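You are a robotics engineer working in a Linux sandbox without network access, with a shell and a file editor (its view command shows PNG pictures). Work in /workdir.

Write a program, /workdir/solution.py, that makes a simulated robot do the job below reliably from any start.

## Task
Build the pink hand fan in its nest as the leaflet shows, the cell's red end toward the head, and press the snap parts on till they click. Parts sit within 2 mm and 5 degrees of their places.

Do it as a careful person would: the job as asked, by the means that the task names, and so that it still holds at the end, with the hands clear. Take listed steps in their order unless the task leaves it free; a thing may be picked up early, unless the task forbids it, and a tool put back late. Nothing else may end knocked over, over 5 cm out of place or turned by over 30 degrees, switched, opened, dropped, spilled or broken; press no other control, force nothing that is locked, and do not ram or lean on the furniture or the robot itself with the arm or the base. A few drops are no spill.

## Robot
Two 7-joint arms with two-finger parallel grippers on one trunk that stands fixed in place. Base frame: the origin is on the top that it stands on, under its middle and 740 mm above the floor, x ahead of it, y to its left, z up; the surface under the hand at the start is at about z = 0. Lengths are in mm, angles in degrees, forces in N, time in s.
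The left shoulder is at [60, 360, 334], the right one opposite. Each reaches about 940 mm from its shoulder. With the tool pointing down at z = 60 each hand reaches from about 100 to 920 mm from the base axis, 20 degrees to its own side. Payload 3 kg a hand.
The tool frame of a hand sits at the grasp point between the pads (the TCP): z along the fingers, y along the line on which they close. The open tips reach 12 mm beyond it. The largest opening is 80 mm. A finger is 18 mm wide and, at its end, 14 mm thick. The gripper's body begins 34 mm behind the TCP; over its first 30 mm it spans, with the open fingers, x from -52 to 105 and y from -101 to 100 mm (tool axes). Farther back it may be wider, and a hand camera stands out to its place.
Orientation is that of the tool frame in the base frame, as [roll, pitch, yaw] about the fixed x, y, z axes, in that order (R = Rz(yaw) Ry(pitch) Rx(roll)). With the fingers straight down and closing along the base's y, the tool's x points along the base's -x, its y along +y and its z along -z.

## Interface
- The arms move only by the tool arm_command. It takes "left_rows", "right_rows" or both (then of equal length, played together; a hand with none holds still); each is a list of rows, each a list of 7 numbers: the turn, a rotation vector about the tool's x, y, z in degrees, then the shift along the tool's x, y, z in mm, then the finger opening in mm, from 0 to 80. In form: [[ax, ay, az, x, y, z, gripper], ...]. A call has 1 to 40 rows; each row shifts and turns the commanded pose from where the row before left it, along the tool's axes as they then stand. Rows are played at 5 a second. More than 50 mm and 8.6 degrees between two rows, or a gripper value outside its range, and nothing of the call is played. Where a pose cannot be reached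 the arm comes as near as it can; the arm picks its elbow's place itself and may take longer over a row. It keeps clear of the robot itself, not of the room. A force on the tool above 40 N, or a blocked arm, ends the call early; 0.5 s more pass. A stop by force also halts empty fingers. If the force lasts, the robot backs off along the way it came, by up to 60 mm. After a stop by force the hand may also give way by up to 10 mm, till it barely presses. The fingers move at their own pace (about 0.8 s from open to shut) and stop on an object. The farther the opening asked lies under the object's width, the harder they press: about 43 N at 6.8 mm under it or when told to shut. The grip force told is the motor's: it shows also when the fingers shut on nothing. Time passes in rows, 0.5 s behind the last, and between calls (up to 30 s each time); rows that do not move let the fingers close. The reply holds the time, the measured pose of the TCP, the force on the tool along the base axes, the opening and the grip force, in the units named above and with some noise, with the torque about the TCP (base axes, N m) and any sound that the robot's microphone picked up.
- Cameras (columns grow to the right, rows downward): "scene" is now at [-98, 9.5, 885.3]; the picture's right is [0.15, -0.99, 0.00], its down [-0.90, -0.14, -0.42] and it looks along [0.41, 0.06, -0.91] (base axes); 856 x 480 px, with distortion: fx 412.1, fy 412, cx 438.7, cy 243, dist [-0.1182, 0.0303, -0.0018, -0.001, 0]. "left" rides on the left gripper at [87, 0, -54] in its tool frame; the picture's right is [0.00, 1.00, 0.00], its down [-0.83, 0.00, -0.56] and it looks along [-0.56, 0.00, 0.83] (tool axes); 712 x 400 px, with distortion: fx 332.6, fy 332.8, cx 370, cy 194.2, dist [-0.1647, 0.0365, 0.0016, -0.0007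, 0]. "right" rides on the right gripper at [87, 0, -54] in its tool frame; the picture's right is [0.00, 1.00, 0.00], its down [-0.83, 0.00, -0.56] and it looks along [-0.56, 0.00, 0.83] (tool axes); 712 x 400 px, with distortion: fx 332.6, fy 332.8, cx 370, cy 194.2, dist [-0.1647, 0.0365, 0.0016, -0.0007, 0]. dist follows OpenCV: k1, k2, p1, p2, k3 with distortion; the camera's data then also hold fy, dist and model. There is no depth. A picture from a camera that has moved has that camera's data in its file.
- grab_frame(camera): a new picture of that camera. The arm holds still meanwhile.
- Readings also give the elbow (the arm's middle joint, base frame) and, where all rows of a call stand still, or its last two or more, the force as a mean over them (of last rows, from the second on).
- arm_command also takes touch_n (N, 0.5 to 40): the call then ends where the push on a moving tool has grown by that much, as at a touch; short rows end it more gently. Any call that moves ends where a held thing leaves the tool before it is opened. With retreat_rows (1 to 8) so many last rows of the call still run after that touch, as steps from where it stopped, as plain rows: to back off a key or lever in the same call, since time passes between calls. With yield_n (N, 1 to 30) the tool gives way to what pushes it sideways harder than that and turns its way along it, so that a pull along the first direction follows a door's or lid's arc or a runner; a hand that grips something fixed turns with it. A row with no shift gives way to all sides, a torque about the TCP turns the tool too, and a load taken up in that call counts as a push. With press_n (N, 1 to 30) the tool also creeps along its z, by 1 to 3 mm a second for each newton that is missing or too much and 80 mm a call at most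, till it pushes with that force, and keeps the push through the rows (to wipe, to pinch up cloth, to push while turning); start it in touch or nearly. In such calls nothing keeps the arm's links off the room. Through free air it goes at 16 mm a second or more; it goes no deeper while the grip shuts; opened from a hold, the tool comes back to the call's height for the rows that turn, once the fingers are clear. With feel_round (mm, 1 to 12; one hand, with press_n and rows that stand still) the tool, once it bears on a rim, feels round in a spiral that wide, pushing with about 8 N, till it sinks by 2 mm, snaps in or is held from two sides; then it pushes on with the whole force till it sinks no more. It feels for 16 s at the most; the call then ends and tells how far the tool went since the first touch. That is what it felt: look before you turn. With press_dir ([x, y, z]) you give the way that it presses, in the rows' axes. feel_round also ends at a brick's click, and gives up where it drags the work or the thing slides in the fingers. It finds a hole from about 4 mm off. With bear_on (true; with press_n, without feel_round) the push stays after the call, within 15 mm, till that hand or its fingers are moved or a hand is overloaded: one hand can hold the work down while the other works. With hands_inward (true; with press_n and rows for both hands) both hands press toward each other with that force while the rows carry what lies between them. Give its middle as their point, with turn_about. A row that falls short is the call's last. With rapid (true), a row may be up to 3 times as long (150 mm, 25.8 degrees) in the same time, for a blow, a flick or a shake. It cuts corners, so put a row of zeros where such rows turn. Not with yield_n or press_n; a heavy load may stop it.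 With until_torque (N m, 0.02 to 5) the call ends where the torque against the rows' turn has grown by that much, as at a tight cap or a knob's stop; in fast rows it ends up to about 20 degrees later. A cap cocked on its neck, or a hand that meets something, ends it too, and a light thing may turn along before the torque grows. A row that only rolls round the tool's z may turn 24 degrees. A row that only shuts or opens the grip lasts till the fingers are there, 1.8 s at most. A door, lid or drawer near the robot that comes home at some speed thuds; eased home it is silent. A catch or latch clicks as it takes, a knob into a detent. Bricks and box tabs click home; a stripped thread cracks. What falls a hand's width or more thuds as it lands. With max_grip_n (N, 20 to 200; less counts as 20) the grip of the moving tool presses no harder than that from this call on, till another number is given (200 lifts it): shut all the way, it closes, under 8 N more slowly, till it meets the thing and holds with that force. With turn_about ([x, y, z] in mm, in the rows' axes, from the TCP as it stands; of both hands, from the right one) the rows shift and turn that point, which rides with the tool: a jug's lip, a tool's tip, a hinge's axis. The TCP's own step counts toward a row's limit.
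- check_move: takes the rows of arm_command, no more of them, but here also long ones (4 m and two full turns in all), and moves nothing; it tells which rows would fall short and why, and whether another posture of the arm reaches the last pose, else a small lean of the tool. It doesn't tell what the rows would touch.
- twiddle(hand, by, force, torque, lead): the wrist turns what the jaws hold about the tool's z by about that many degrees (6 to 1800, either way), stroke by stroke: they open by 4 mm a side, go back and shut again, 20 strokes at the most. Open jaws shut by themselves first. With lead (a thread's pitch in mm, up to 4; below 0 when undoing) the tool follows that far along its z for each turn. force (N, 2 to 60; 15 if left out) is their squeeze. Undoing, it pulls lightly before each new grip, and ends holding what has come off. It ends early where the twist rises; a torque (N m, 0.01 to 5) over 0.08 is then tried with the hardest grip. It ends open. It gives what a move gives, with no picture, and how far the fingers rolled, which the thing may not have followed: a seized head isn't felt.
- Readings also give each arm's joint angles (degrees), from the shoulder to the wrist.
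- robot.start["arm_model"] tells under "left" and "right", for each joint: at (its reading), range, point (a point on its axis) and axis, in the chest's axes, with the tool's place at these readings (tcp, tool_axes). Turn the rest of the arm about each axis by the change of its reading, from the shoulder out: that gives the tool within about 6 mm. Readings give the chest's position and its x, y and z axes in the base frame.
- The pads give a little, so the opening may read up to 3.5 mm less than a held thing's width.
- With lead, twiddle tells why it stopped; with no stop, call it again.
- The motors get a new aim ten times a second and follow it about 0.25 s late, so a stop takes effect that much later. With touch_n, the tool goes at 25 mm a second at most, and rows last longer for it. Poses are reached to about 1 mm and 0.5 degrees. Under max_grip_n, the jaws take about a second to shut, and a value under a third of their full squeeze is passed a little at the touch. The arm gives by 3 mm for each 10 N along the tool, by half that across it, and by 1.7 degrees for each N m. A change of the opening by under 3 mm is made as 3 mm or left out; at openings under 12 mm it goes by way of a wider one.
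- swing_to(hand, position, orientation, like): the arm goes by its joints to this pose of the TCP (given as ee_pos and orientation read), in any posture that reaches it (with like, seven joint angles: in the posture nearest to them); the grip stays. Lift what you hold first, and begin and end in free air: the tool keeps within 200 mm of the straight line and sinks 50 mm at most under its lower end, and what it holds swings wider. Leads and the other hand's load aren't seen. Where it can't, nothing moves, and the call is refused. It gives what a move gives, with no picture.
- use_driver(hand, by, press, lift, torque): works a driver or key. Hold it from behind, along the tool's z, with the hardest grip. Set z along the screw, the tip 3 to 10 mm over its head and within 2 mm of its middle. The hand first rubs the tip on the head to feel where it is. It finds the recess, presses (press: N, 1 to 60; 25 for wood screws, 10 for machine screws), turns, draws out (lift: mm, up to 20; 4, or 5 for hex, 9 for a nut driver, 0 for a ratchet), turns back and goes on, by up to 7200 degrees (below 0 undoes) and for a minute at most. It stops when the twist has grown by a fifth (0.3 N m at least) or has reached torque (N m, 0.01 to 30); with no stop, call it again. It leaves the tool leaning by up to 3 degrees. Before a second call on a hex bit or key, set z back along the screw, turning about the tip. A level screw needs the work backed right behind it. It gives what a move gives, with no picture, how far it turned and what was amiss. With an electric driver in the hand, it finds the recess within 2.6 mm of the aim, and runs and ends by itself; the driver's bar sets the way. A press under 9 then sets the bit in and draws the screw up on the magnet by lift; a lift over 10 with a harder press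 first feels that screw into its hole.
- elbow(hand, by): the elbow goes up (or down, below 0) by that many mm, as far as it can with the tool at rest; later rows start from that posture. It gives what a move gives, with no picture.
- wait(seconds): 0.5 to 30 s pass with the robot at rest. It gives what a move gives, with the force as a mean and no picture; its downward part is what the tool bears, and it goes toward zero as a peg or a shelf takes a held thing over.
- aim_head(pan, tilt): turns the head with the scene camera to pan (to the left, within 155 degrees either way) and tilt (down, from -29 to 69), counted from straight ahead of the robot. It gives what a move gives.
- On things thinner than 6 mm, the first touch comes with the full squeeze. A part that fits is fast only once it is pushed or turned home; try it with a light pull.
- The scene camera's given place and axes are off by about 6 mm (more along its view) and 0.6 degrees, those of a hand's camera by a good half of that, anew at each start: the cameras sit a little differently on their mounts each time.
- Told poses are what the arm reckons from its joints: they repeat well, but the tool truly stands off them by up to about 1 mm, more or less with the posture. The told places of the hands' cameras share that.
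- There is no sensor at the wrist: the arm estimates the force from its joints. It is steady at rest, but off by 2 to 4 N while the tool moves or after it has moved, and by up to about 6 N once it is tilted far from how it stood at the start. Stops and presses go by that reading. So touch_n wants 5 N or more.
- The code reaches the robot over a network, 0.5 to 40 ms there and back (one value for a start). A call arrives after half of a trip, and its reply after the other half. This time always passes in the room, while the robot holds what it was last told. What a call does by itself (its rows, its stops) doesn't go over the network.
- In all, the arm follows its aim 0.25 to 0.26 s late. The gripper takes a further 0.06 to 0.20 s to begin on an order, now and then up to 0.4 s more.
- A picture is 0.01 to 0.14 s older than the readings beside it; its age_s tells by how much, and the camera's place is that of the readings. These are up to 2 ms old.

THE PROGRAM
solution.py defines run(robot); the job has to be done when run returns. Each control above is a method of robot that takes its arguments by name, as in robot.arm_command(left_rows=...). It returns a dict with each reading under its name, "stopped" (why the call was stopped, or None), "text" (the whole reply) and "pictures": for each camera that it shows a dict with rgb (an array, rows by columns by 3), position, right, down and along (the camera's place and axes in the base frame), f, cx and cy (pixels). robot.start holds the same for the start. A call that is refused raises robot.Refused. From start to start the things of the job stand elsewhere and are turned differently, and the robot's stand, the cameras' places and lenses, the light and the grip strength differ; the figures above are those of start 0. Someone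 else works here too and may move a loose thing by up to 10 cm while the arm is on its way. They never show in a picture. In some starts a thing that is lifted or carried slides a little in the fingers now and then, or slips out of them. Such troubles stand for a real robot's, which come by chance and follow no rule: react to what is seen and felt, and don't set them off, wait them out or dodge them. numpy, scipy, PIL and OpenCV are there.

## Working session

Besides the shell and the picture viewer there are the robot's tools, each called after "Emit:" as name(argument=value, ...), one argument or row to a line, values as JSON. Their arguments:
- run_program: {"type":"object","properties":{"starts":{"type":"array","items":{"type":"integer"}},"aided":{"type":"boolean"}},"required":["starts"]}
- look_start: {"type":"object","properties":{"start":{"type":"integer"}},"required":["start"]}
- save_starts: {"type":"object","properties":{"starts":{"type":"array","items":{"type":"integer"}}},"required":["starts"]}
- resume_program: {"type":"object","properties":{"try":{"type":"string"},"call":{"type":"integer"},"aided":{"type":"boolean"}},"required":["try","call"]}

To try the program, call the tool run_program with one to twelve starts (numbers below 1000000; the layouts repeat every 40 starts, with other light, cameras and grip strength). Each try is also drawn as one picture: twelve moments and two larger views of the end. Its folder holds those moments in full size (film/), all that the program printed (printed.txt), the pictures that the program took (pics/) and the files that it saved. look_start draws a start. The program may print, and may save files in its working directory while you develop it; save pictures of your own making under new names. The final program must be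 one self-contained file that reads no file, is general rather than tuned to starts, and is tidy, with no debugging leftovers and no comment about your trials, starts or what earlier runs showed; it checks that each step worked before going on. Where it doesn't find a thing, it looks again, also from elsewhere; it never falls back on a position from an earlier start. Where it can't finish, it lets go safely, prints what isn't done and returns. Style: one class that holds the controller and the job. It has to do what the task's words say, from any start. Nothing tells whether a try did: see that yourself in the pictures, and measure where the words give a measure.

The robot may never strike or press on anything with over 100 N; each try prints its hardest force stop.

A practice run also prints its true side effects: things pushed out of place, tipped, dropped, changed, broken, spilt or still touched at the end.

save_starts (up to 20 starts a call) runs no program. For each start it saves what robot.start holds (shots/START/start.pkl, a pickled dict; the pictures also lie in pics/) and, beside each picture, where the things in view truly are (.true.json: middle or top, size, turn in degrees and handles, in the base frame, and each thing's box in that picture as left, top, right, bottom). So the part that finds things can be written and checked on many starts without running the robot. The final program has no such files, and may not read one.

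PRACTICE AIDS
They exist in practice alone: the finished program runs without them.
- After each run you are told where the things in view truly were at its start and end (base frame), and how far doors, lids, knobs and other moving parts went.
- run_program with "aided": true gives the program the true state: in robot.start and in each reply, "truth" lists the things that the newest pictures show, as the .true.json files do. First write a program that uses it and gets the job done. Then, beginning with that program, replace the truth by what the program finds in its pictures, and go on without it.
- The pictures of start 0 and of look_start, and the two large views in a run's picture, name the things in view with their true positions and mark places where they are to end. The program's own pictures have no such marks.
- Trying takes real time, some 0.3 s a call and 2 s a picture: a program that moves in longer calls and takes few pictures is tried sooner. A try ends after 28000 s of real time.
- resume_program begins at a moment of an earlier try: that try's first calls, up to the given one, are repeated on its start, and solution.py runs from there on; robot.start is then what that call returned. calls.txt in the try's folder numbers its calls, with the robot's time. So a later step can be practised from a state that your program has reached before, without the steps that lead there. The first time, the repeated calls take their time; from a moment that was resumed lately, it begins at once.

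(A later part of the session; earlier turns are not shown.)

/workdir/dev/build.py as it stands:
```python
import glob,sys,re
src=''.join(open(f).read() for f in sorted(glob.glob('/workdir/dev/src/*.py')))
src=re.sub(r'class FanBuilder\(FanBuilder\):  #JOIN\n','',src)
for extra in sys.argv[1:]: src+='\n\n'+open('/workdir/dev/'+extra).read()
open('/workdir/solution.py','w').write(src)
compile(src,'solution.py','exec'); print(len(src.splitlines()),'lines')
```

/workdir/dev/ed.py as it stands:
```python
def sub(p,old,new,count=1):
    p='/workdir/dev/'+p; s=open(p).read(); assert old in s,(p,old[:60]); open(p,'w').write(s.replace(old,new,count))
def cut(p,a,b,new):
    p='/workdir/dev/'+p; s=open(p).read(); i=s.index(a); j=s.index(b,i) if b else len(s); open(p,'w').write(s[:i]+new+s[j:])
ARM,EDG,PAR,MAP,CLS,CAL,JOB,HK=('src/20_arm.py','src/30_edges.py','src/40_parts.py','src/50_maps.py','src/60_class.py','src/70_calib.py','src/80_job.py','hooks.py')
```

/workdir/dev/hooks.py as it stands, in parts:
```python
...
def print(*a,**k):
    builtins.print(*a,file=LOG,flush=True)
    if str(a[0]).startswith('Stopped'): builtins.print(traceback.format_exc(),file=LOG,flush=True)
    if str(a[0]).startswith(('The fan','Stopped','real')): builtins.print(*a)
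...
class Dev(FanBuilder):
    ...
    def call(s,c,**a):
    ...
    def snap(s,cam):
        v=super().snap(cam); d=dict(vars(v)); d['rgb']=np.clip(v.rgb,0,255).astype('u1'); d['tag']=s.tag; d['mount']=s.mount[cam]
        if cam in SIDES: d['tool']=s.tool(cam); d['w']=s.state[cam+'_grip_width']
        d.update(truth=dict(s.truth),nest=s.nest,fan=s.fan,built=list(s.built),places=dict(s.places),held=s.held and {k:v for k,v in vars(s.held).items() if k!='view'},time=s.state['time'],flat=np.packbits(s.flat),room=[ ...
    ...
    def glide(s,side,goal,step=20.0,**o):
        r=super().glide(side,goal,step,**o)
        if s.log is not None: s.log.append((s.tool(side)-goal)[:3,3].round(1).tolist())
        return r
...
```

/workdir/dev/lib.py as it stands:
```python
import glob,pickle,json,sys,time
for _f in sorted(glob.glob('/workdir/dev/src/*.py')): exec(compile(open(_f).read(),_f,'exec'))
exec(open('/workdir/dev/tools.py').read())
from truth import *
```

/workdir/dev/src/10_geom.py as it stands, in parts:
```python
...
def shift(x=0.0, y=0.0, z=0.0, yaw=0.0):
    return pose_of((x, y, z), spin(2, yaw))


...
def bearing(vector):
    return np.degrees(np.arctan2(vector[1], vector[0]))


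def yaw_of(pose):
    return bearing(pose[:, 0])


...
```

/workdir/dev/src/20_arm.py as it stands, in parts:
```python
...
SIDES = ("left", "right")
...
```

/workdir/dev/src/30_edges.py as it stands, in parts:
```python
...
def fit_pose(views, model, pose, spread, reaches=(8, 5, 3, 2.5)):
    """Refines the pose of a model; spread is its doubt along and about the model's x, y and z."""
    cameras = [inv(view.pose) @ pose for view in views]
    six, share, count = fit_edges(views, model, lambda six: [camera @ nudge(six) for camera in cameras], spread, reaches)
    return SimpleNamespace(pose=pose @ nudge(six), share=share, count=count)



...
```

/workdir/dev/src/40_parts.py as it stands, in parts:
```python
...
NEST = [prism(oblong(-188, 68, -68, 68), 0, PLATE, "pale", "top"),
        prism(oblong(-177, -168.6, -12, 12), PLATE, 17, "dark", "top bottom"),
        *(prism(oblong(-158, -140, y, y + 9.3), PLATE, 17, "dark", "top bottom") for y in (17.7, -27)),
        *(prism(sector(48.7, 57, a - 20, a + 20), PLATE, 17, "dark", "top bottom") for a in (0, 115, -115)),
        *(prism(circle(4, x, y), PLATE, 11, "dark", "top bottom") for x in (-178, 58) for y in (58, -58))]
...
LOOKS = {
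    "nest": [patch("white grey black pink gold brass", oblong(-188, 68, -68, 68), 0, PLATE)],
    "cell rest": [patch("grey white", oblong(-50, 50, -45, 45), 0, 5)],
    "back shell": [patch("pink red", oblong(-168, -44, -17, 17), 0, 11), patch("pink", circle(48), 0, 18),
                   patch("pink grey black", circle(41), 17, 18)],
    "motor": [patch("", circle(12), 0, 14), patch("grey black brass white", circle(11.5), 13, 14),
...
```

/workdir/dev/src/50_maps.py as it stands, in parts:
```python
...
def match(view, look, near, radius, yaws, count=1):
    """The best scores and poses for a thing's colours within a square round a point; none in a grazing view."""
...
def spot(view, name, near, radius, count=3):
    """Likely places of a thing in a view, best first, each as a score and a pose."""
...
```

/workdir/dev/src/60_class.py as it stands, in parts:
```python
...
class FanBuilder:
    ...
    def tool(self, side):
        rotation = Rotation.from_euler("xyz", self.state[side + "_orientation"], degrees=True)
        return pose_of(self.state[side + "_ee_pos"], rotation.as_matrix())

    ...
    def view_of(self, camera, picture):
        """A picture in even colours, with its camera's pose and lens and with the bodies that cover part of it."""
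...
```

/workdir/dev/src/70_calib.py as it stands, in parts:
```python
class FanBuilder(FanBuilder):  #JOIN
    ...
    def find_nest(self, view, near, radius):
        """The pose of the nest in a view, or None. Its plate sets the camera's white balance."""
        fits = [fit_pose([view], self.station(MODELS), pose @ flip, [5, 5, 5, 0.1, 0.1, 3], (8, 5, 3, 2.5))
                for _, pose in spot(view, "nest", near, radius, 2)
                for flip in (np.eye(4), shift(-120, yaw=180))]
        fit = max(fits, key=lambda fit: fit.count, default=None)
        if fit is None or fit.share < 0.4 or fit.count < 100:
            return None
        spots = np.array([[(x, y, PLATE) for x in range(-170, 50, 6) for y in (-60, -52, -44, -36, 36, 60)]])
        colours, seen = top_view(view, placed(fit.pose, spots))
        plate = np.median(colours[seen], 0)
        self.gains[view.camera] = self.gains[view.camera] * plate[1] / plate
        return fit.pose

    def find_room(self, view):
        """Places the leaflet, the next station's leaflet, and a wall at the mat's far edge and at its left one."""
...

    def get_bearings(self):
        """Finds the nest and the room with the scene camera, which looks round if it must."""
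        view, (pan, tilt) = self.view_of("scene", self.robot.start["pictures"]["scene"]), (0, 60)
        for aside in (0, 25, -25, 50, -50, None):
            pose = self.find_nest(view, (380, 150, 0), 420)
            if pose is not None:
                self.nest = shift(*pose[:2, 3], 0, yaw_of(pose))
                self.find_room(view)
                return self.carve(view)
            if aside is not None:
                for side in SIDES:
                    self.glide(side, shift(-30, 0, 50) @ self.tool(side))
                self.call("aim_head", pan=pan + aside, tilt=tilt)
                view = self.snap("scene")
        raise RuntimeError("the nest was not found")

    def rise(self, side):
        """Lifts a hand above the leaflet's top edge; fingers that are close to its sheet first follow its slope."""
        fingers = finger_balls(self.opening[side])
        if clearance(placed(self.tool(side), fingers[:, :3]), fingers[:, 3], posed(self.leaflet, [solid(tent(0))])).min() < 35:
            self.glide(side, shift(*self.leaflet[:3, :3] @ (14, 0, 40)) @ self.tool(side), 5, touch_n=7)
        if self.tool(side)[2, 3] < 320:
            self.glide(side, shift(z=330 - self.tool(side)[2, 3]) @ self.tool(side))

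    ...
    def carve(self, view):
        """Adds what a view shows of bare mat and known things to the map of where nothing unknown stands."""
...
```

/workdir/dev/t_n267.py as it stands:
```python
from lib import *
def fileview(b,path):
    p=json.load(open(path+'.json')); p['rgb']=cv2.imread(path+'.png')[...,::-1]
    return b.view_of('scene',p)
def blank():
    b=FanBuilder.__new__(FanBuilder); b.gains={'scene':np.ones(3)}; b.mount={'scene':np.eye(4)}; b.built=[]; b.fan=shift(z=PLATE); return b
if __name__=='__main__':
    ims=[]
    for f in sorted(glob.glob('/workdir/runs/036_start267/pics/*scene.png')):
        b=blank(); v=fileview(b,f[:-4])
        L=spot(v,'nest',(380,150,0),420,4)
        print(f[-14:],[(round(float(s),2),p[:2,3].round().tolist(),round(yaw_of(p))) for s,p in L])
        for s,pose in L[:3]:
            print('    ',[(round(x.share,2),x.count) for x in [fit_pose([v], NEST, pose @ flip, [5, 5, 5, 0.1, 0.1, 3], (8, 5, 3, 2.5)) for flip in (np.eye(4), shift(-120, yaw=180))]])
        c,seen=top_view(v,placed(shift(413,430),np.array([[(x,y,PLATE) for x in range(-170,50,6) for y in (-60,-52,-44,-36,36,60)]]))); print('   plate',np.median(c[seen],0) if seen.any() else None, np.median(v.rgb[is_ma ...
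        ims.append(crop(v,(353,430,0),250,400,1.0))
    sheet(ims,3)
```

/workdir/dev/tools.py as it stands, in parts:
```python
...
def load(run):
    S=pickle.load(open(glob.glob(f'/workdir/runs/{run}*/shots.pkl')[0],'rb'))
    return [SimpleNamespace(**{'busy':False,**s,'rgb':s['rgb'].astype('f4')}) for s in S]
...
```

View /workdir/pics/a.png

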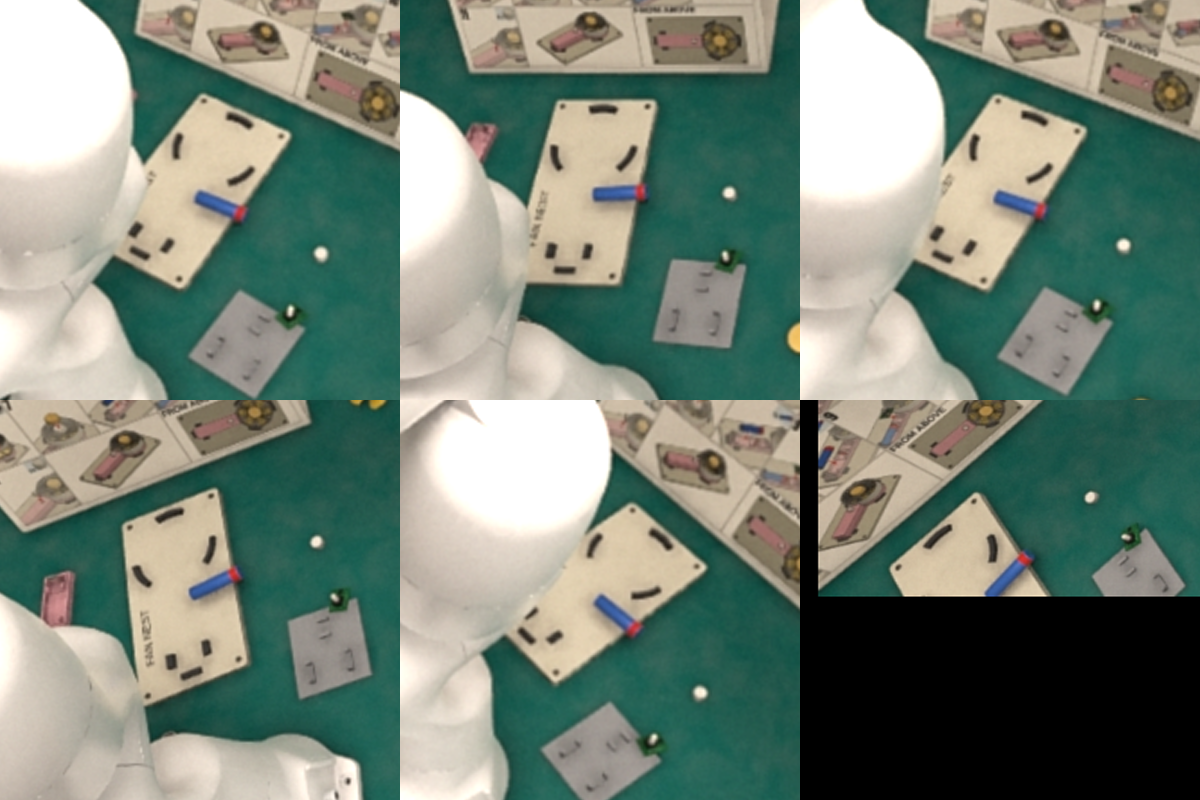

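```bash
cd /workdir/dev && cat > t_nrank.py <<'E'
from t_n267 import *
import multiprocessing as mp
def one(f):
    b=blank(); v=fileview(b,f[:-4])
    L=match(v,LOOKS['nest'],np.array((380,150,0.)),420,np.arange(0,360,10),8)
    out=[]
    for s,pose in L:
        p=match(v,LOOKS['nest'],pose[:3,3],16,yaw_of(pose)+10*np.arange(-2,3)/3)[0][1]
        x=max((fit_pose([v], NEST, p @ flip, [5, 5, 5, 0.1, 0.1, 3], (8, 5, 3, 2.5)) for flip in (np.eye(4), shift(-120, yaw=180))),key=lambda x:x.count)
        out.append((float(s),float(x.share),int(x.count),x.pose))
    return f,out
if __name__=='__main__':
    F=sorted(glob.glob('/workdir/runs/*/pics/000_scene.png')+glob.glob('/workdir/shots/*/pics/000_scene.png'))
    seen={}
    for f in F:
        k=f.split('/')[3].split('start')[-1]
        if os.path.exists(f[:-4]+'.json'): seen.setdefault(k,f)
    R=mp.Pool(2).map(one,list(seen.values()),1)
    worst=0
    for f,out in R:
        i=int(np.argmax([o[2] for o in out])); s,sh,c,p=out[i]
        others=[o for o in out if norm(o[3][:2,3]-p[:2,3])>30]
        fs=max(o[1] for o in others); worst=max(worst,fs)
        if i>0 or sh<0.75 or fs>0.4 or abs(yaw_of(p))>3: print(f.split('/')[3],'rank',i,round(s,2),round(sh,2),c,p[:2,3].round(),round(yaw_of(p)),'false',round(fs,2),round(max(o[0] for o in others),2))
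    print(len(R),worst)
E
sed -i '1a import os' t_nrank.py; time timeout 570 python t_nrank.py
```

```text
014_start27 rank 0 0.6 0.75 283 [407. 433.] 0 false 0.33 0.51
022_start41 rank 0 0.6 0.73 275 [413. 432.] 0 false 0.29 0.48
022_start43 rank 0 0.94 1.0 429 [411.  38.] 0 false 0.4 0.49
025_start107 rank 0 0.62 0.74 280 [422. 429.] 0 false 0.35 0.51
027_start121 rank 3 0.46 0.8 304 [415. 433.] 0 false 0.28 0.49
036_start267 rank 2 0.5 0.89 335 [414. 439.] 0 false 0.29 0.51
1 rank 3 0.49 0.87 330 [415. 445.] 1 false 0.26 0.53
148 0.4024691358024691
real	2m48.151s
user	5m23.506s
sys	0m6.246s
```

```bash
cd /workdir && cat > /tmp/e.py <<'E'
from ed import *
sub(CAL,'in spot(view, "nest", near, radius, 2)','in spot(view, "nest", near, radius, 2 + radius // 60)')
sub(CAL,'if fit is None or fit.share < 0.4 or fit.count < 100:','if fit is None or fit.share < 0.5 or fit.count < 100:')
cut(CAL,'    def get_bearings(self):','    def rise(self','''    def get_bearings(self):
        """Finds the nest and the room with the scene camera, which looks round if it must."""
        view = first = self.view_of("scene", self.robot.start["pictures"]["scene"])
        for pan in (0, 25, -25, 50, None):
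            pose = self.find_nest(view, (380, 150, 0), 420)
            if pose is not None:
                break
            if pan is None:
                raise RuntimeError("the nest was not found")
            for side in SIDES:
                self.glide(side, shift(-30, 0, 50) @ self.tool(side))
            self.call("aim_head", pan=pan, tilt=62)
            view = self.snap("scene")
        if view is not first:
            self.call("aim_head", pan=0.6 * bearing(pose[:3, 3]), tilt=64)
            view = self.snap("scene")
        self.nest = shift(*pose[:2, 3], 0, yaw_of(pose))
        self.find_room(view)
        self.carve(view)

''')
E
dev/ee; python dev/build.py hooks.py; python - <<'E'
import pickle,glob
for k in (0,1,5,21,27,26,32,33):
    d=pickle.load(open(f'/workdir/shots/{k}/start.pkl','rb')); print(k,[ (x,d[x]) for x in d if 'head' in x])
E
grep -n "def bearing" -A3 dev/src/*.py; dev/tl 036 270 "===== motor" 30; dev/tl 036 272 "===== clamp" 40
```

```text
1841 lines
0 [('head pan, tilt', [8.7, 65.4])]
1 [('head pan, tilt', [45.2, 63.1])]
5 [('head pan, tilt', [25.8, 63.5])]
21 [('head pan, tilt', [30.8, 63.3])]
27 [('head pan, tilt', [43.2, 61.2])]
26 [('head pan, tilt', [-2.3, 64.0])]
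32 [('head pan, tilt', [5.3, 69.8])]
33 [('head pan, tilt', [1.4, 63.5])]
dev/src/10_geom.py:43:def bearing(vector):
dev/src/10_geom.py-44-    return np.degrees(np.arctan2(vector[1], vector[0]))
dev/src/10_geom.py-45-
dev/src/10_geom.py-46-
===== motor 101 165.6
 search motor
survey 104 guard(319,544) rotor(219,-270) badge(155,38) shell(291,402) rest(289,-36) ring(369,-192) button(433,-68) cell(435,-116) board(271,-242)
 search -> True
 grip motor ('left', 737, 'aside', 39, -53, 48, 'drawn', '', '', [76, 33, 0, 120, 17, 74, 11]) 4.8
 fit motor [ 80.18 -13.85  -0.  ] 0 tilt 0 0.95 161
 grip motor ('left', 696, 'aside', 39, -53, 48, 'drawn', '', '', [76, 33, 0, 119, 17, 74, 11]) 4.8
 take False 125 39.3 0.0
 grip motor ('left', 602, 'aside', 39, 144, 33, '', '', '', [74, 22, 1, 134, 25, 54, -161]) 5.8
 fit motor [ 93.59 -31.28   0.  ] 0 tilt 0 0.64 59
 fit motor [ 93.4  -31.16   0.  ] -53 tilt 0 0.67 62
 grip motor ('left', 554, 'aside', 39, 144, 33, '', '', '', [74, 22, 1, 134, 25, 54, -161]) 5.3
 take True 137 22.1 38.1
 handy? motor [ 238. -145.] 135 ('left', 61, np.True_)
 lower -0.5 [[-0.0, -0.3, 0.1], [-0.2, -0.1, -0.1], [0.1, -0.5, 7.5]] [-1.1 -1.8 -0.3] 143
 aside motor True [ 238.33 -145.45  135.05]
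 grip motor ('left', 75, 'direct', 39, 135, 0, '', '', '', [72, 25, -1, 130, 1, 26, -155]) 1.4
 fit motor [ 236.62 -144.36   -0.  ] 0 tilt 0 0.97 154
 grip motor ('left', 45, 'direct', 39, 140, 0, '', '', '', [70, 25, 0, 130, 0, 26, -149]) 0.8
 gripped [ 0.02  0.16 -0.05 -0.  ] ('TRUE', [-0.0, -0.6, 5.7], 0, -77)
 take True 158 22.6 37.9
 slide True [ 0.  0. -0.] [0.72 0.72 0.72 0.72] ('TRUE', [0.4, 0.8, 5.7], 0, -76)
 fan [ 0.09  0.09 -0.12 -0.11] [-0.49  0.47  0.01]
 lower -0.2 [[-0.4, 0.2, 0.4], [-0.5, -0.1, -0.6], [0.3, 0.1, 2.8]] [-0.7 -0.4  1.2] 166
 press False -0.2/3 -0.2/6 -0.2/9 -0.1/12 -0.2/15 -0.2/4 [-0.16 -0.13]
 insert True ([413.0, 131.0, 25.0], [13.0, 38.0], -167.0, 0)
===== clamp ring 174 293.6
 grip clamp ring ('left', 27, 'direct', 49, -20, 0, '', '', '', [60, 37, 0, 108, 0, 35, 41]) 1.4
 fit clamp ring [ 366.6  -191.77   -0.  ] 0 tilt 0 0.82 98
 grip clamp ring ('left', 25, 'direct', 49, -20, 0, '', '', '', [61, 37, 0, 108, 0, 35, 41]) 0.9
===== clamp ring 153 229.4
 grip clamp ring ('left', 819, 'aside', 49, -120, 33, '', '', '', [160, 59, -62, 115, 39, 74, -47]) 2.2
  route left [  -4. -109.   57.] None 0 1.0
 grip clamp ring ('right', 853, 'aside', 49, 60, 33, '', '', '', [-145, 48, -51, 164, 139, 7, -29]) 2.4
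  route right [  -4. -109.   57.] None 0 0.6
 grip clamp ring ('right', 865, 'aside', 49, -120, 33, '', '', '', [16, -25, 105, 165, -137, 8, 23]) 1.9
  route right [  -4. -109.   57.] None 0 0.7
 grip clamp ring None 2.1
 fit clamp ring [ 12.64 -80.3   -0.  ] 0 tilt 0 0.92 110
 grip clamp ring ('left', 758, 'aside', 49, -40, 48, 'drawn', '', '', [56, 40, 26, 115, 15, 67, 31]) 2.3
 fit clamp ring [ 12.03 -80.25   0.  ] 0 tilt 0 0.72 86
 fit clamp ring [ 12.03 -80.25   0.  ] 0 tilt 0 0.72 86
 grip clamp ring ('left', 705, 'aside', 49, -40, 48, 'drawn', '', '', [56, 40, 25, 115, 15, 67, 31]) 2.2
 take False 176 49.4 0.0
 grip clamp ring ('left', 613, 'aside', 49, -42, 42, 'drawn', '', '', [62, 36, 20, 117, 16, 64, 29]) 2.2
 fit clamp ring [ 21.07 -87.97   0.01] 0 tilt 0 0.59 71
 fit clamp ring [ 21.07 -87.97   0.01] 0 tilt 0 0.59 71
 fit clamp ring [ 21.07 -87.97   0.01] -40 tilt 0 0.6 72
 grip clamp ring ('left', 609, 'aside', 49, -42, 42, 'drawn', '', '', [62, 36, 20, 117, 16, 64, 29]) 2.4
 take False 189 48.6 0.1
 grip clamp ring ('left', 279, 'direct', 49, 78, 0, '', '', '', [22, 44, 64, 138, -68, 42, -143]) 0.3
  route left [  35. -100.   64.] 3 0 0.6
 fit clamp ring [  34.74 -100.21    0.  ] 0 tilt 0 0.67 80
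 fit clamp ring [  34.74 -100.2     0.  ] 0 tilt 0 0.67 80
 fit clamp ring [  34.75 -100.2     0.  ] -42 tilt 0 0.68 81
 grip clamp ring ('left', 258, 'direct', 49, 78, 0, '', '', '', [22, 44, 64, 138, -68, 42, -143]) 0.5
 gripped [ 0.06  0.02 -0.08  0.  ] ('TRUE', [0.0, 0.2, 8.6], 0, -63)
 take True 204 33.0 36.1
 slide True [0. 0. 0.] [0.64 0.64 0.64 0.64] ('TRUE', [-0.1, -0.1, 8.7], 0, -64)
 fan [ 0.34  0.2   0.11 -0.07] [-0.2   0.2   0.07]
 lower 1.3 [[-0.3, -0.1, 0.2], [-0.2, 0.0, -0.1], [-0.2, -0.1, 4.3]] [-2.1  2.3  2.4] 213
 press True 1.3/2 1.2/4 1.2/7 1.1/12 1.1/14 1.1/17 -0.0/17 -0.0/4 [ 0.15 -0.37]
 insert True ([364.0, -20.0, 24.0], [19.0, 29.0], -154.0, 0)
===== rotor 223 344.4
 grip rotor ('right', 171, 'direct', 40, 41, 0, '', '', '', [-60, 5, 46, 168, -22, 9, -35]) 0.3
 fit rotor [ 380.82 -408.48    0.  ] 1 tilt 0 0.81 163
 grip rotor ('right', 116, 'direct', 40, 41, 0, '', '', '', [-59, 5, 44, 168, -21, 9, -35]) 0.3
 gripped [ 0.11 -0.03  0.11  0.08] ('TRUE', [0.6, 0.5, 13.4], 0, 20)
 take True 238 24.4 36.8
 slide True [ 0.  0. -0.] [0.68 0.68 0.68 0.68] ('TRUE', [0.2, -0.0, 13.2], 0, 20)
```

Emit:
run_program(
  starts=[267,276,277,278,279,280,281,282,283,284,285,286],
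  aided=true,
)

```text
start 267: the program ran to its end; ended at 678 s after 495 calls; force stops 0; side effects: none; picture: runs/037_start267/film.png
truly, at the start (base frame, mm): fan back shell middle [336.0, 606.0, 10.0], turned 82.0 degrees; small fan motor middle [170.0, 468.0, 13.0], turned -98.0 degrees; switch board middle [262.0, 237.0, 14.0], turned 73.0 degrees; motor clamp ring middle [355.0, 16.0, 5.0], turned -71.0 degrees; six-bladed rotor middle [556.0, 118.0, 7.0], turned -12.0 degrees; front guard middle [508.0, 816.0, 16.0], turned 53.0 degrees; guard badge middle [166.0, 140.0, 5.0], turned 108.0 degrees; rechargeable cell middle [339.0, 379.0, 19.0], turned -176.0 degrees; handle shell middle [156.0, 691.0, 9.0], turned -168.0 degrees; push button middle [347.0, 247.0, 5.0], turned -170.0 degrees; unfinished fan middle [381.0, -63.0, 34.0], turned -93.0 degrees; unfinished fan middle [466.0, -148.0, 34.0], turned -87.0 degrees; hand fan leaflet middle [627.0, 430.0, 133.0], turned -90.0 degrees; unfinished fan middle [466.0, -228.0, 34.0], turned -92.0 degrees
truly, at the end (base frame, mm): fan back shell middle [353.0, 430.0, 20.0], turned -90.0 degrees; switch board middle [341.0, 430.0, 34.0], turned -88.0 degrees; motor clamp ring middle [413.0, 430.0, 24.0], turned 9.0 degrees; six-bladed rotor middle [413.0, 429.0, 37.0], turned 29.0 degrees; front guard middle [413.0, 430.0, 40.0], turned 13.0 degrees; guard badge middle [413.0, 430.0, 53.0], turned 68.0 degrees; handle shell middle [304.0, 430.0, 29.0], turned -90.0 degrees; push button middle [345.0, 431.0, 43.0], turned -150.0 degrees
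The fan is built.
real 631 cpu 85

start 276: the program ran to its end; ended at 555 s after 441 calls; force stops 0; side effects: none; picture: runs/037_start276/film.png
truly, at the start (base frame, mm): fan back shell middle [358.0, 110.0, 10.0], turned -86.0 degrees; small fan motor middle [215.0, -374.0, 13.0], turned -65.0 degrees; switch board middle [199.0, 17.0, 10.0], turned -47.0 degrees; motor clamp ring middle [199.0, -253.0, 5.0], turned -32.0 degrees; six-bladed rotor middle [345.0, -397.0, 7.0], turned 35.0 degrees; front guard middle [457.0, 242.0, 16.0], turned 92.0 degrees; guard badge middle [157.0, -85.0, 5.0], turned 171.0 degrees; rechargeable cell middle [108.0, -136.0, 9.0], turned -176.0 degrees; handle shell middle [314.0, 274.0, 9.0], turned -144.0 degrees; push button middle [403.0, -191.0, 5.0], turned -97.0 degrees; hand fan leaflet middle [615.0, -77.0, 133.0], turned -90.0 degrees; cell rest middle [288.0, -185.0, 9.0], turned -90.0 degrees; unfinished fan middle [381.0, -513.0, 34.0], turned -93.0 degrees; unfinished fan middle [466.0, -597.0, 34.0], turned -87.0 degrees
truly, at the end (base frame, mm): fan back shell middle [354.0, -20.0, 20.0], turned -90.0 degrees; six-bladed rotor middle [414.0, -19.0, 37.0], turned -89.0 degrees; front guard middle [414.0, -19.0, 40.0], turned 112.0 degrees; guard badge middle [414.0, -19.0, 53.0], turned 171.0 degrees; rechargeable cell middle [288.0, -20.0, 25.0], turned -90.0 degrees; handle shell middle [305.0, -20.0, 29.0], turned -90.0 degrees; push button middle [344.0, -20.0, 42.0], turned 103.0 degrees
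The fan is built.
real 562 cpu 71

start 277: the program ran to its end; ended at 590 s after 460 calls; force stops 0; side effects: none; picture: runs/037_start277/film.png
truly, at the start (base frame, mm): fan back shell middle [379.0, 201.0, 10.0], turned -98.0 degrees; small fan motor middle [382.0, -161.0, 13.0], turned -162.0 degrees; switch board middle [382.0, -359.0, 10.0], turned -110.0 degrees; motor clamp ring middle [174.0, -332.0, 5.0], turned 118.0 degrees; six-bladed rotor middle [558.0, -292.0, 7.0], turned -104.0 degrees; front guard middle [503.0, 417.0, 16.0], turned 38.0 degrees; guard badge middle [463.0, -190.0, 5.0], turned 81.0 degrees; rechargeable cell middle [358.0, -249.0, 9.0], turned -9.0 degrees; handle shell middle [206.0, 297.0, 9.0], turned -177.0 degrees; push button middle [436.0, -102.0, 5.0], turned -142.0 degrees; hand fan leaflet middle [620.0, 24.0, 133.0], turned -90.0 degrees; unfinished fan middle [381.0, -463.0, 34.0], turned -93.0 degrees; unfinished fan middle [466.0, -547.0, 34.0], turned -87.0 degrees; cell rest middle [288.0, -135.0, 9.0], turned -90.0 degrees
truly, at the end (base frame, mm): fan back shell middle [354.0, 30.0, 20.0], turned -90.0 degrees; six-bladed rotor middle [413.0, 30.0, 37.0], turned -149.0 degrees; front guard middle [414.0, 30.0, 40.0], turned 37.0 degrees; guard badge middle [414.0, 30.0, 53.0], turned 80.0 degrees; rechargeable cell middle [288.0, 30.0, 24.0], turned -90.0 degrees; handle shell middle [305.0, 30.0, 29.0], turned -90.0 degrees; push button middle [346.0, 30.0, 43.0], turned -102.0 degrees
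The fan is built.
real 594 cpu 68

start 278: the program ran to its end; ended at 512 s after 409 calls; force stops 0; side effects: none; picture: runs/037_start278/film.png
truly, at the start (base frame, mm): fan back shell middle [355.0, 163.0, 10.0], turned 103.0 degrees; small fan motor middle [203.0, -199.0, 13.0], turned 156.0 degrees; switch board middle [264.0, -143.0, 10.0], turned -100.0 degrees; motor clamp ring middle [260.0, -328.0, 5.0], turned -120.0 degrees; six-bladed rotor middle [368.0, -355.0, 7.0], turned 131.0 degrees; front guard middle [486.0, 397.0, 16.0], turned 175.0 degrees; guard badge middle [177.0, 103.0, 5.0], turned -90.0 degrees; rechargeable cell middle [411.0, -108.0, 9.0], turned 64.0 degrees; handle shell middle [281.0, 334.0, 9.0], turned 7.0 degrees; push button middle [476.0, -184.0, 5.0], turned 92.0 degrees; hand fan leaflet middle [620.0, 22.0, 133.0], turned -90.0 degrees; cell rest middle [339.0, -145.0, 9.0], turned -74.0 degrees
truly, at the end (base frame, mm): fan back shell middle [354.0, 30.0, 20.0], turned -90.0 degrees; switch board middle [342.0, 30.0, 34.0], turned -90.0 degrees; six-bladed rotor middle [413.0, 30.0, 37.0], turned 156.0 degrees; front guard middle [414.0, 30.0, 40.0], turned 174.0 degrees; guard badge middle [414.0, 30.0, 53.0], turned -170.0 degrees; rechargeable cell middle [288.0, 30.0, 24.0], turned 93.0 degrees; handle shell middle [305.0, 30.0, 29.0], turned -90.0 degrees; push button middle [346.0, 30.0, 43.0], turned 92.0 degrees
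The fan is built.
real 554 cpu 67

start 279: the program ran to its end; ended at 710 s after 559 calls; force stops 0; side effects: none; picture: runs/037_start279/film.png
truly, at the start (base frame, mm): fan back shell middle [345.0, 166.0, 10.0], turned 61.0 degrees; small fan motor middle [104.0, -165.0, 13.0], turned 103.0 degrees; switch board middle [223.0, -266.0, 10.0], turned 60.0 degrees; motor clamp ring middle [440.0, -322.0, 5.0], turned -118.0 degrees; six-bladed rotor middle [321.0, -325.0, 7.0], turned -176.0 degrees; front guard middle [298.0, 348.0, 16.0], turned -36.0 degrees; guard badge middle [13.0, -206.0, 5.0], turned 162.0 degrees; rechargeable cell middle [345.0, -208.0, 9.0], turned 133.0 degrees; handle shell middle [59.0, 130.0, 9.0], turned 61.0 degrees; push button middle [139.0, 15.0, 5.0], turned 139.0 degrees; hand fan leaflet middle [577.0, -20.0, 133.0], turned -90.0 degrees; unfinished fan middle [416.0, -597.0, 34.0], turned -87.0 degrees; unfinished fan middle [331.0, -513.0, 34.0], turned -93.0 degrees; unfinished fan middle [416.0, -678.0, 34.0], turned -92.0 degrees; unfinished fan middle [241.0, -599.0, 34.0], turned -85.0 degrees; unfinished fan middle [241.0, -672.0, 34.0], turned -94.0 degrees
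truly, at the end (base frame, mm): fan back shell middle [304.0, -20.0, 20.0], turned -90.0 degrees; switch board middle [292.0, -20.0, 34.0], turned -90.0 degrees; six-bladed rotor middle [363.0, -21.0, 37.0], turned -151.0 degrees; front guard middle [364.0, -20.0, 40.0], turned -136.0 degrees; guard badge middle [364.0, -20.0, 53.0], turned -110.0 degrees; rechargeable cell middle [238.0, -20.0, 24.0], turned -91.0 degrees; handle shell middle [255.0, -20.0, 29.0], turned -90.0 degrees; push button middle [296.0, -20.0, 43.0], turned 139.0 degrees
The fan is built.
real 703 cpu 114

start 280: the program ran to its end; ended at 545 s after 442 calls; force stops 0; side effects: none; picture: runs/037_start280/film.png
truly, at the start (base frame, mm): fan back shell middle [221.0, 248.0, 10.0], turned -90.0 degrees; small fan motor middle [367.0, -139.0, 13.0], turned 31.0 degrees; switch board middle [151.0, 32.0, 10.0], turned -8.0 degrees; motor clamp ring middle [340.0, -82.0, 5.0], turned 143.0 degrees; six-bladed rotor middle [338.0, -265.0, 7.0], turned 21.0 degrees; front guard middle [406.0, 361.0, 16.0], turned -105.0 degrees; guard badge middle [140.0, -240.0, 5.0], turned 80.0 degrees; rechargeable cell middle [262.0, -23.0, 9.0], turned 106.0 degrees; handle shell middle [277.0, 399.0, 9.0], turned -19.0 degrees; push button middle [208.0, -196.0, 5.0], turned -66.0 degrees; hand fan leaflet middle [560.0, 47.0, 133.0], turned -89.0 degrees; unfinished fan middle [331.0, -413.0, 34.0], turned -93.0 degrees
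truly, at the end (base frame, mm): fan back shell middle [304.0, 81.0, 20.0], turned -90.0 degrees; switch board middle [292.0, 81.0, 34.0], turned -90.0 degrees; motor clamp ring middle [364.0, 81.0, 24.0], turned 163.0 degrees; six-bladed rotor middle [364.0, 81.0, 37.0], turned 33.0 degrees; front guard middle [364.0, 81.0, 40.0], turned -125.0 degrees; guard badge middle [364.0, 81.0, 53.0], turned -165.0 degrees; rechargeable cell middle [238.0, 81.0, 24.0], turned 90.0 degrees; handle shell middle [255.0, 81.0, 29.0], turned -90.0 degrees; push button middle [296.0, 81.0, 43.0], turned 174.0 degrees
The fan is built.
real 550 cpu 64

start 281: the program ran to its end; ended at 690 s after 514 calls; force stops 0; side effects: none; picture: runs/037_start281/film.png
truly, at the start (base frame, mm): fan back shell middle [292.0, 598.0, 10.0], turned 92.0 degrees; small fan motor middle [201.0, 20.0, 13.0], turned 104.0 degrees; motor clamp ring middle [413.0, 218.0, 5.0], turned 90.0 degrees; six-bladed rotor middle [386.0, 119.0, 7.0], turned -103.0 degrees; front guard middle [421.0, 842.0, 16.0], turned -20.0 degrees; guard badge middle [58.0, 188.0, 5.0], turned -56.0 degrees; rechargeable cell middle [436.0, 282.0, 9.0], turned 45.0 degrees; handle shell middle [156.0, 733.0, 9.0], turned -35.0 degrees; push button middle [160.0, 157.0, 5.0], turned -120.0 degrees; unfinished fan middle [381.0, -63.0, 34.0], turned -93.0 degrees; hand fan leaflet middle [594.0, 402.0, 133.0], turned -89.0 degrees; unfinished fan middle [466.0, -147.0, 34.0], turned -87.0 degrees; cell rest middle [288.0, 265.0, 9.0], turned -90.0 degrees; unfinished fan middle [466.0, -228.0, 34.0], turned -92.0 degrees
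truly, at the end (base frame, mm): fan back shell middle [353.0, 430.0, 20.0], turned -90.0 degrees; switch board middle [341.0, 430.0, 34.0], turned -90.0 degrees; motor clamp ring middle [413.0, 430.0, 24.0], turned 131.0 degrees; six-bladed rotor middle [412.0, 430.0, 37.0], turned -90.0 degrees; front guard middle [413.0, 430.0, 40.0], turned -20.0 degrees; guard badge middle [413.0, 430.0, 53.0], turned 165.0 degrees; handle shell middle [304.0, 430.0, 29.0], turned -90.0 degrees; push button middle [345.0, 430.0, 43.0], turned 61.0 degrees
The fan is built.
real 663 cpu 106

start 282: the program ran to its end; ended at 556 s after 461 calls; force stops 0; side effects: none; picture: runs/037_start282/film.png
truly, at the start (base frame, mm): fan back shell middle [349.0, 194.0, 10.0], turned 86.0 degrees; small fan motor middle [406.0, -166.0, 13.0], turned -104.0 degrees; switch board middle [423.0, -291.0, 10.0], turned 19.0 degrees; motor clamp ring middle [465.0, -138.0, 5.0], turned 31.0 degrees; six-bladed rotor middle [242.0, -289.0, 7.0], turned -57.0 degrees; front guard middle [234.0, 328.0, 16.0], turned 68.0 degrees; guard badge middle [174.0, -123.0, 5.0], turned 18.0 degrees; rechargeable cell middle [331.0, -30.0, 19.0], turned 167.0 degrees; handle shell middle [554.0, 366.0, 9.0], turned -55.0 degrees; push button middle [475.0, -237.0, 5.0], turned 84.0 degrees; hand fan leaflet middle [619.0, 21.0, 133.0], turned -91.0 degrees; cell rest middle [288.0, -135.0, 9.0], turned -90.0 degrees; unfinished fan middle [381.0, -463.0, 34.0], turned -93.0 degrees
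truly, at the end (base frame, mm): fan back shell middle [354.0, 31.0, 20.0], turned -90.0 degrees; six-bladed rotor middle [414.0, 31.0, 37.0], turned 31.0 degrees; front guard middle [414.0, 31.0, 40.0], turned -91.0 degrees; guard badge middle [414.0, 31.0, 53.0], turned 98.0 degrees; rechargeable cell middle [288.0, 30.0, 24.0], turned -90.0 degrees; handle shell middle [305.0, 31.0, 29.0], turned -90.0 degrees; push button middle [346.0, 31.0, 43.0], turned 56.0 degrees
The fan is built.
real 535 cpu 59

start 283: the program ran to its end; ended at 526 s after 429 calls; force stops 0; side effects: none; picture: runs/037_start283/film.png
truly, at the start (base frame, mm): fan back shell middle [366.0, 215.0, 10.0], turned -85.0 degrees; small fan motor middle [104.0, -220.0, 13.0], turned -98.0 degrees; switch board middle [257.0, -257.0, 10.0], turned -152.0 degrees; motor clamp ring middle [423.0, -330.0, 5.0], turned 14.0 degrees; six-bladed rotor middle [294.0, -320.0, 7.0], turned -110.0 degrees; front guard middle [538.0, 393.0, 16.0], turned -160.0 degrees; guard badge middle [407.0, -227.0, 5.0], turned 151.0 degrees; rechargeable cell middle [396.0, 26.0, 19.0], turned -65.0 degrees; handle shell middle [361.0, 375.0, 9.0], turned -18.0 degrees; push button middle [455.0, -107.0, 5.0], turned -35.0 degrees; hand fan leaflet middle [610.0, 54.0, 133.0], turned -88.0 degrees; unfinished fan middle [381.0, -463.0, 34.0], turned -93.0 degrees; cell rest middle [288.0, -135.0, 9.0], turned -90.0 degrees; unfinished fan middle [466.0, -548.0, 34.0], turned -87.0 degrees
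truly, at the end (base frame, mm): fan back shell middle [354.0, 30.0, 20.0], turned -90.0 degrees; switch board middle [342.0, 30.0, 34.0], turned -90.0 degrees; six-bladed rotor middle [413.0, 29.0, 37.0], turned -29.0 degrees; front guard middle [414.0, 29.0, 40.0], turned 159.0 degrees; guard badge middle [414.0, 29.0, 53.0], turned 171.0 degrees; rechargeable cell middle [288.0, 30.0, 24.0], turned -90.0 degrees; handle shell middle [305.0, 30.0, 29.0], turned -90.0 degrees; push button middle [346.0, 30.0, 43.0], turned -15.0 degrees
The fan is built.
real 519 cpu 57

start 284: the program ran to its end; ended at 951 s after 808 calls; force stops 1, the hardest at 49 N; side effects: none; picture: runs/037_start284/film.png
truly, at the start (base frame, mm): fan back shell middle [267.0, 193.0, 10.0], turned -97.0 degrees; small fan motor middle [184.0, -254.0, 13.0], turned -90.0 degrees; switch board middle [368.0, -349.0, 16.0], turned -122.0 degrees; motor clamp ring middle [47.0, -85.0, 5.0], turned 50.0 degrees; six-bladed rotor middle [321.0, -243.0, 7.0], turned 18.0 degrees; front guard middle [505.0, 345.0, 16.0], turned -177.0 degrees; guard badge middle [259.0, -343.0, 5.0], turned -112.0 degrees; rechargeable cell middle [343.0, -100.0, 9.0], turned 178.0 degrees; handle shell middle [44.0, 191.0, 9.0], turned -49.0 degrees; push button middle [352.0, -344.0, 5.0], turned -14.0 degrees; hand fan leaflet middle [519.0, 30.0, 133.0], turned -90.0 degrees; unfinished fan middle [281.0, -463.0, 34.0], turned -93.0 degrees; unfinished fan middle [366.0, -547.0, 34.0], turned -87.0 degrees; unfinished fan middle [366.0, -628.0, 34.0], turned -92.0 degrees; unfinished fan middle [191.0, -549.0, 34.0], turned -85.0 degrees; unfinished fan middle [191.0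, -622.0, 34.0], turned -94.0 degrees
truly, at the end (base frame, mm): fan back shell middle [265.0, 23.0, 27.0], turned -80.0 degrees; switch board middle [254.0, 21.0, 41.0], turned -80.0 degrees; six-bladed rotor middle [325.0, 34.0, 44.0], turned 42.0 degrees; front guard middle [324.0, 33.0, 47.0], turned -107.0 degrees; guard badge middle [324.0, 33.0, 60.0], turned 38.0 degrees; rechargeable cell middle [200.0, 11.0, 31.0], turned -79.0 degrees; handle shell middle [239.0, 180.0, 9.0], turned -90.0 degrees; push button middle [352.0, -344.0, 5.0], turned -15.0 degrees
Stopped: the handle shell would not go into its place. Not fitted: handle shell, push button.
real 931 cpu 118

start 285: the program ran to its end; ended at 595 s after 465 calls; force stops 0; side effects: none; picture: runs/037_start285/film.png
truly, at the start (base frame, mm): fan back shell middle [255.0, 537.0, 10.0], turned -85.0 degrees; small fan motor middle [380.0, 152.0, 13.0], turned 159.0 degrees; switch board middle [346.0, 64.0, 10.0], turned 50.0 degrees; motor clamp ring middle [463.0, 161.0, 5.0], turned -54.0 degrees; six-bladed rotor middle [407.0, -30.0, 7.0], turned -5.0 degrees; front guard middle [377.0, 731.0, 16.0], turned 35.0 degrees; guard badge middle [115.0, 90.0, 5.0], turned -126.0 degrees; rechargeable cell middle [124.0, 6.0, 9.0], turned 99.0 degrees; handle shell middle [472.0, 603.0, 9.0], turned 99.0 degrees; push button middle [423.0, 235.0, 5.0], turned 5.0 degrees; hand fan leaflet middle [627.0, 330.0, 133.0], turned -90.0 degrees; cell rest middle [288.0, 165.0, 9.0], turned -90.0 degrees; unfinished fan middle [381.0, -163.0, 34.0], turned -93.0 degrees; unfinished fan middle [466.0, -248.0, 34.0], turned -87.0 degrees
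truly, at the end (base frame, mm): fan back shell middle [353.0, 331.0, 20.0], turned -90.0 degrees; six-bladed rotor middle [413.0, 331.0, 37.0], turned 26.0 degrees; front guard middle [413.0, 331.0, 40.0], turned -5.0 degrees; guard badge middle [413.0, 331.0, 53.0], turned 34.0 degrees; rechargeable cell middle [287.0, 330.0, 24.0], turned -89.0 degrees; handle shell middle [305.0, 331.0, 29.0], turned -90.0 degrees; push button middle [345.0, 331.0, 43.0], turned -76.0 degrees
The fan is built.
real 593 cpu 61

start 286: the program ran to its end; ended at 583 s after 454 calls; force stops 0; side effects: none; picture: runs/037_start286/film.png
truly, at the start (base frame, mm): fan back shell middle [244.0, 68.0, 10.0], turned -63.0 degrees; small fan motor middle [97.0, -104.0, 13.0], turned -176.0 degrees; switch board middle [286.0, -319.0, 10.0], turned 119.0 degrees; motor clamp ring middle [391.0, -281.0, 5.0], turned 158.0 degrees; six-bladed rotor middle [322.0, -397.0, 7.0], turned -91.0 degrees; front guard middle [345.0, 330.0, 16.0], turned 65.0 degrees; guard badge middle [536.0, -385.0, 5.0], turned -79.0 degrees; handle shell middle [284.0, 209.0, 9.0], turned -89.0 degrees; push button middle [89.0, -238.0, 5.0], turned 168.0 degrees; hand fan leaflet middle [550.0, -63.0, 133.0], turned -89.0 degrees; unfinished fan middle [331.0, -563.0, 34.0], turned -93.0 degrees; unfinished fan middle [416.0, -648.0, 34.0], turned -87.0 degrees; unfinished fan middle [416.0, -728.0, 34.0], turned -92.0 degrees; unfinished fan middle [241.0, -649.0, 34.0], turned -85.0 degrees
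truly, at the end (base frame, mm): fan back shell middle [304.0, -70.0, 20.0], turned -90.0 degrees; six-bladed rotor middle [364.0, -70.0, 37.0], turned 148.0 degrees; front guard middle [364.0, -70.0, 40.0], turned 9.0 degrees; guard badge middle [364.0, -70.0, 53.0], turned -119.0 degrees; handle shell middle [255.0, -70.0, 29.0], turned -90.0 degrees; push button middle [296.0, -70.0, 43.0], turned 43.0 degrees
The fan is built.
real 545 cpu 61
```

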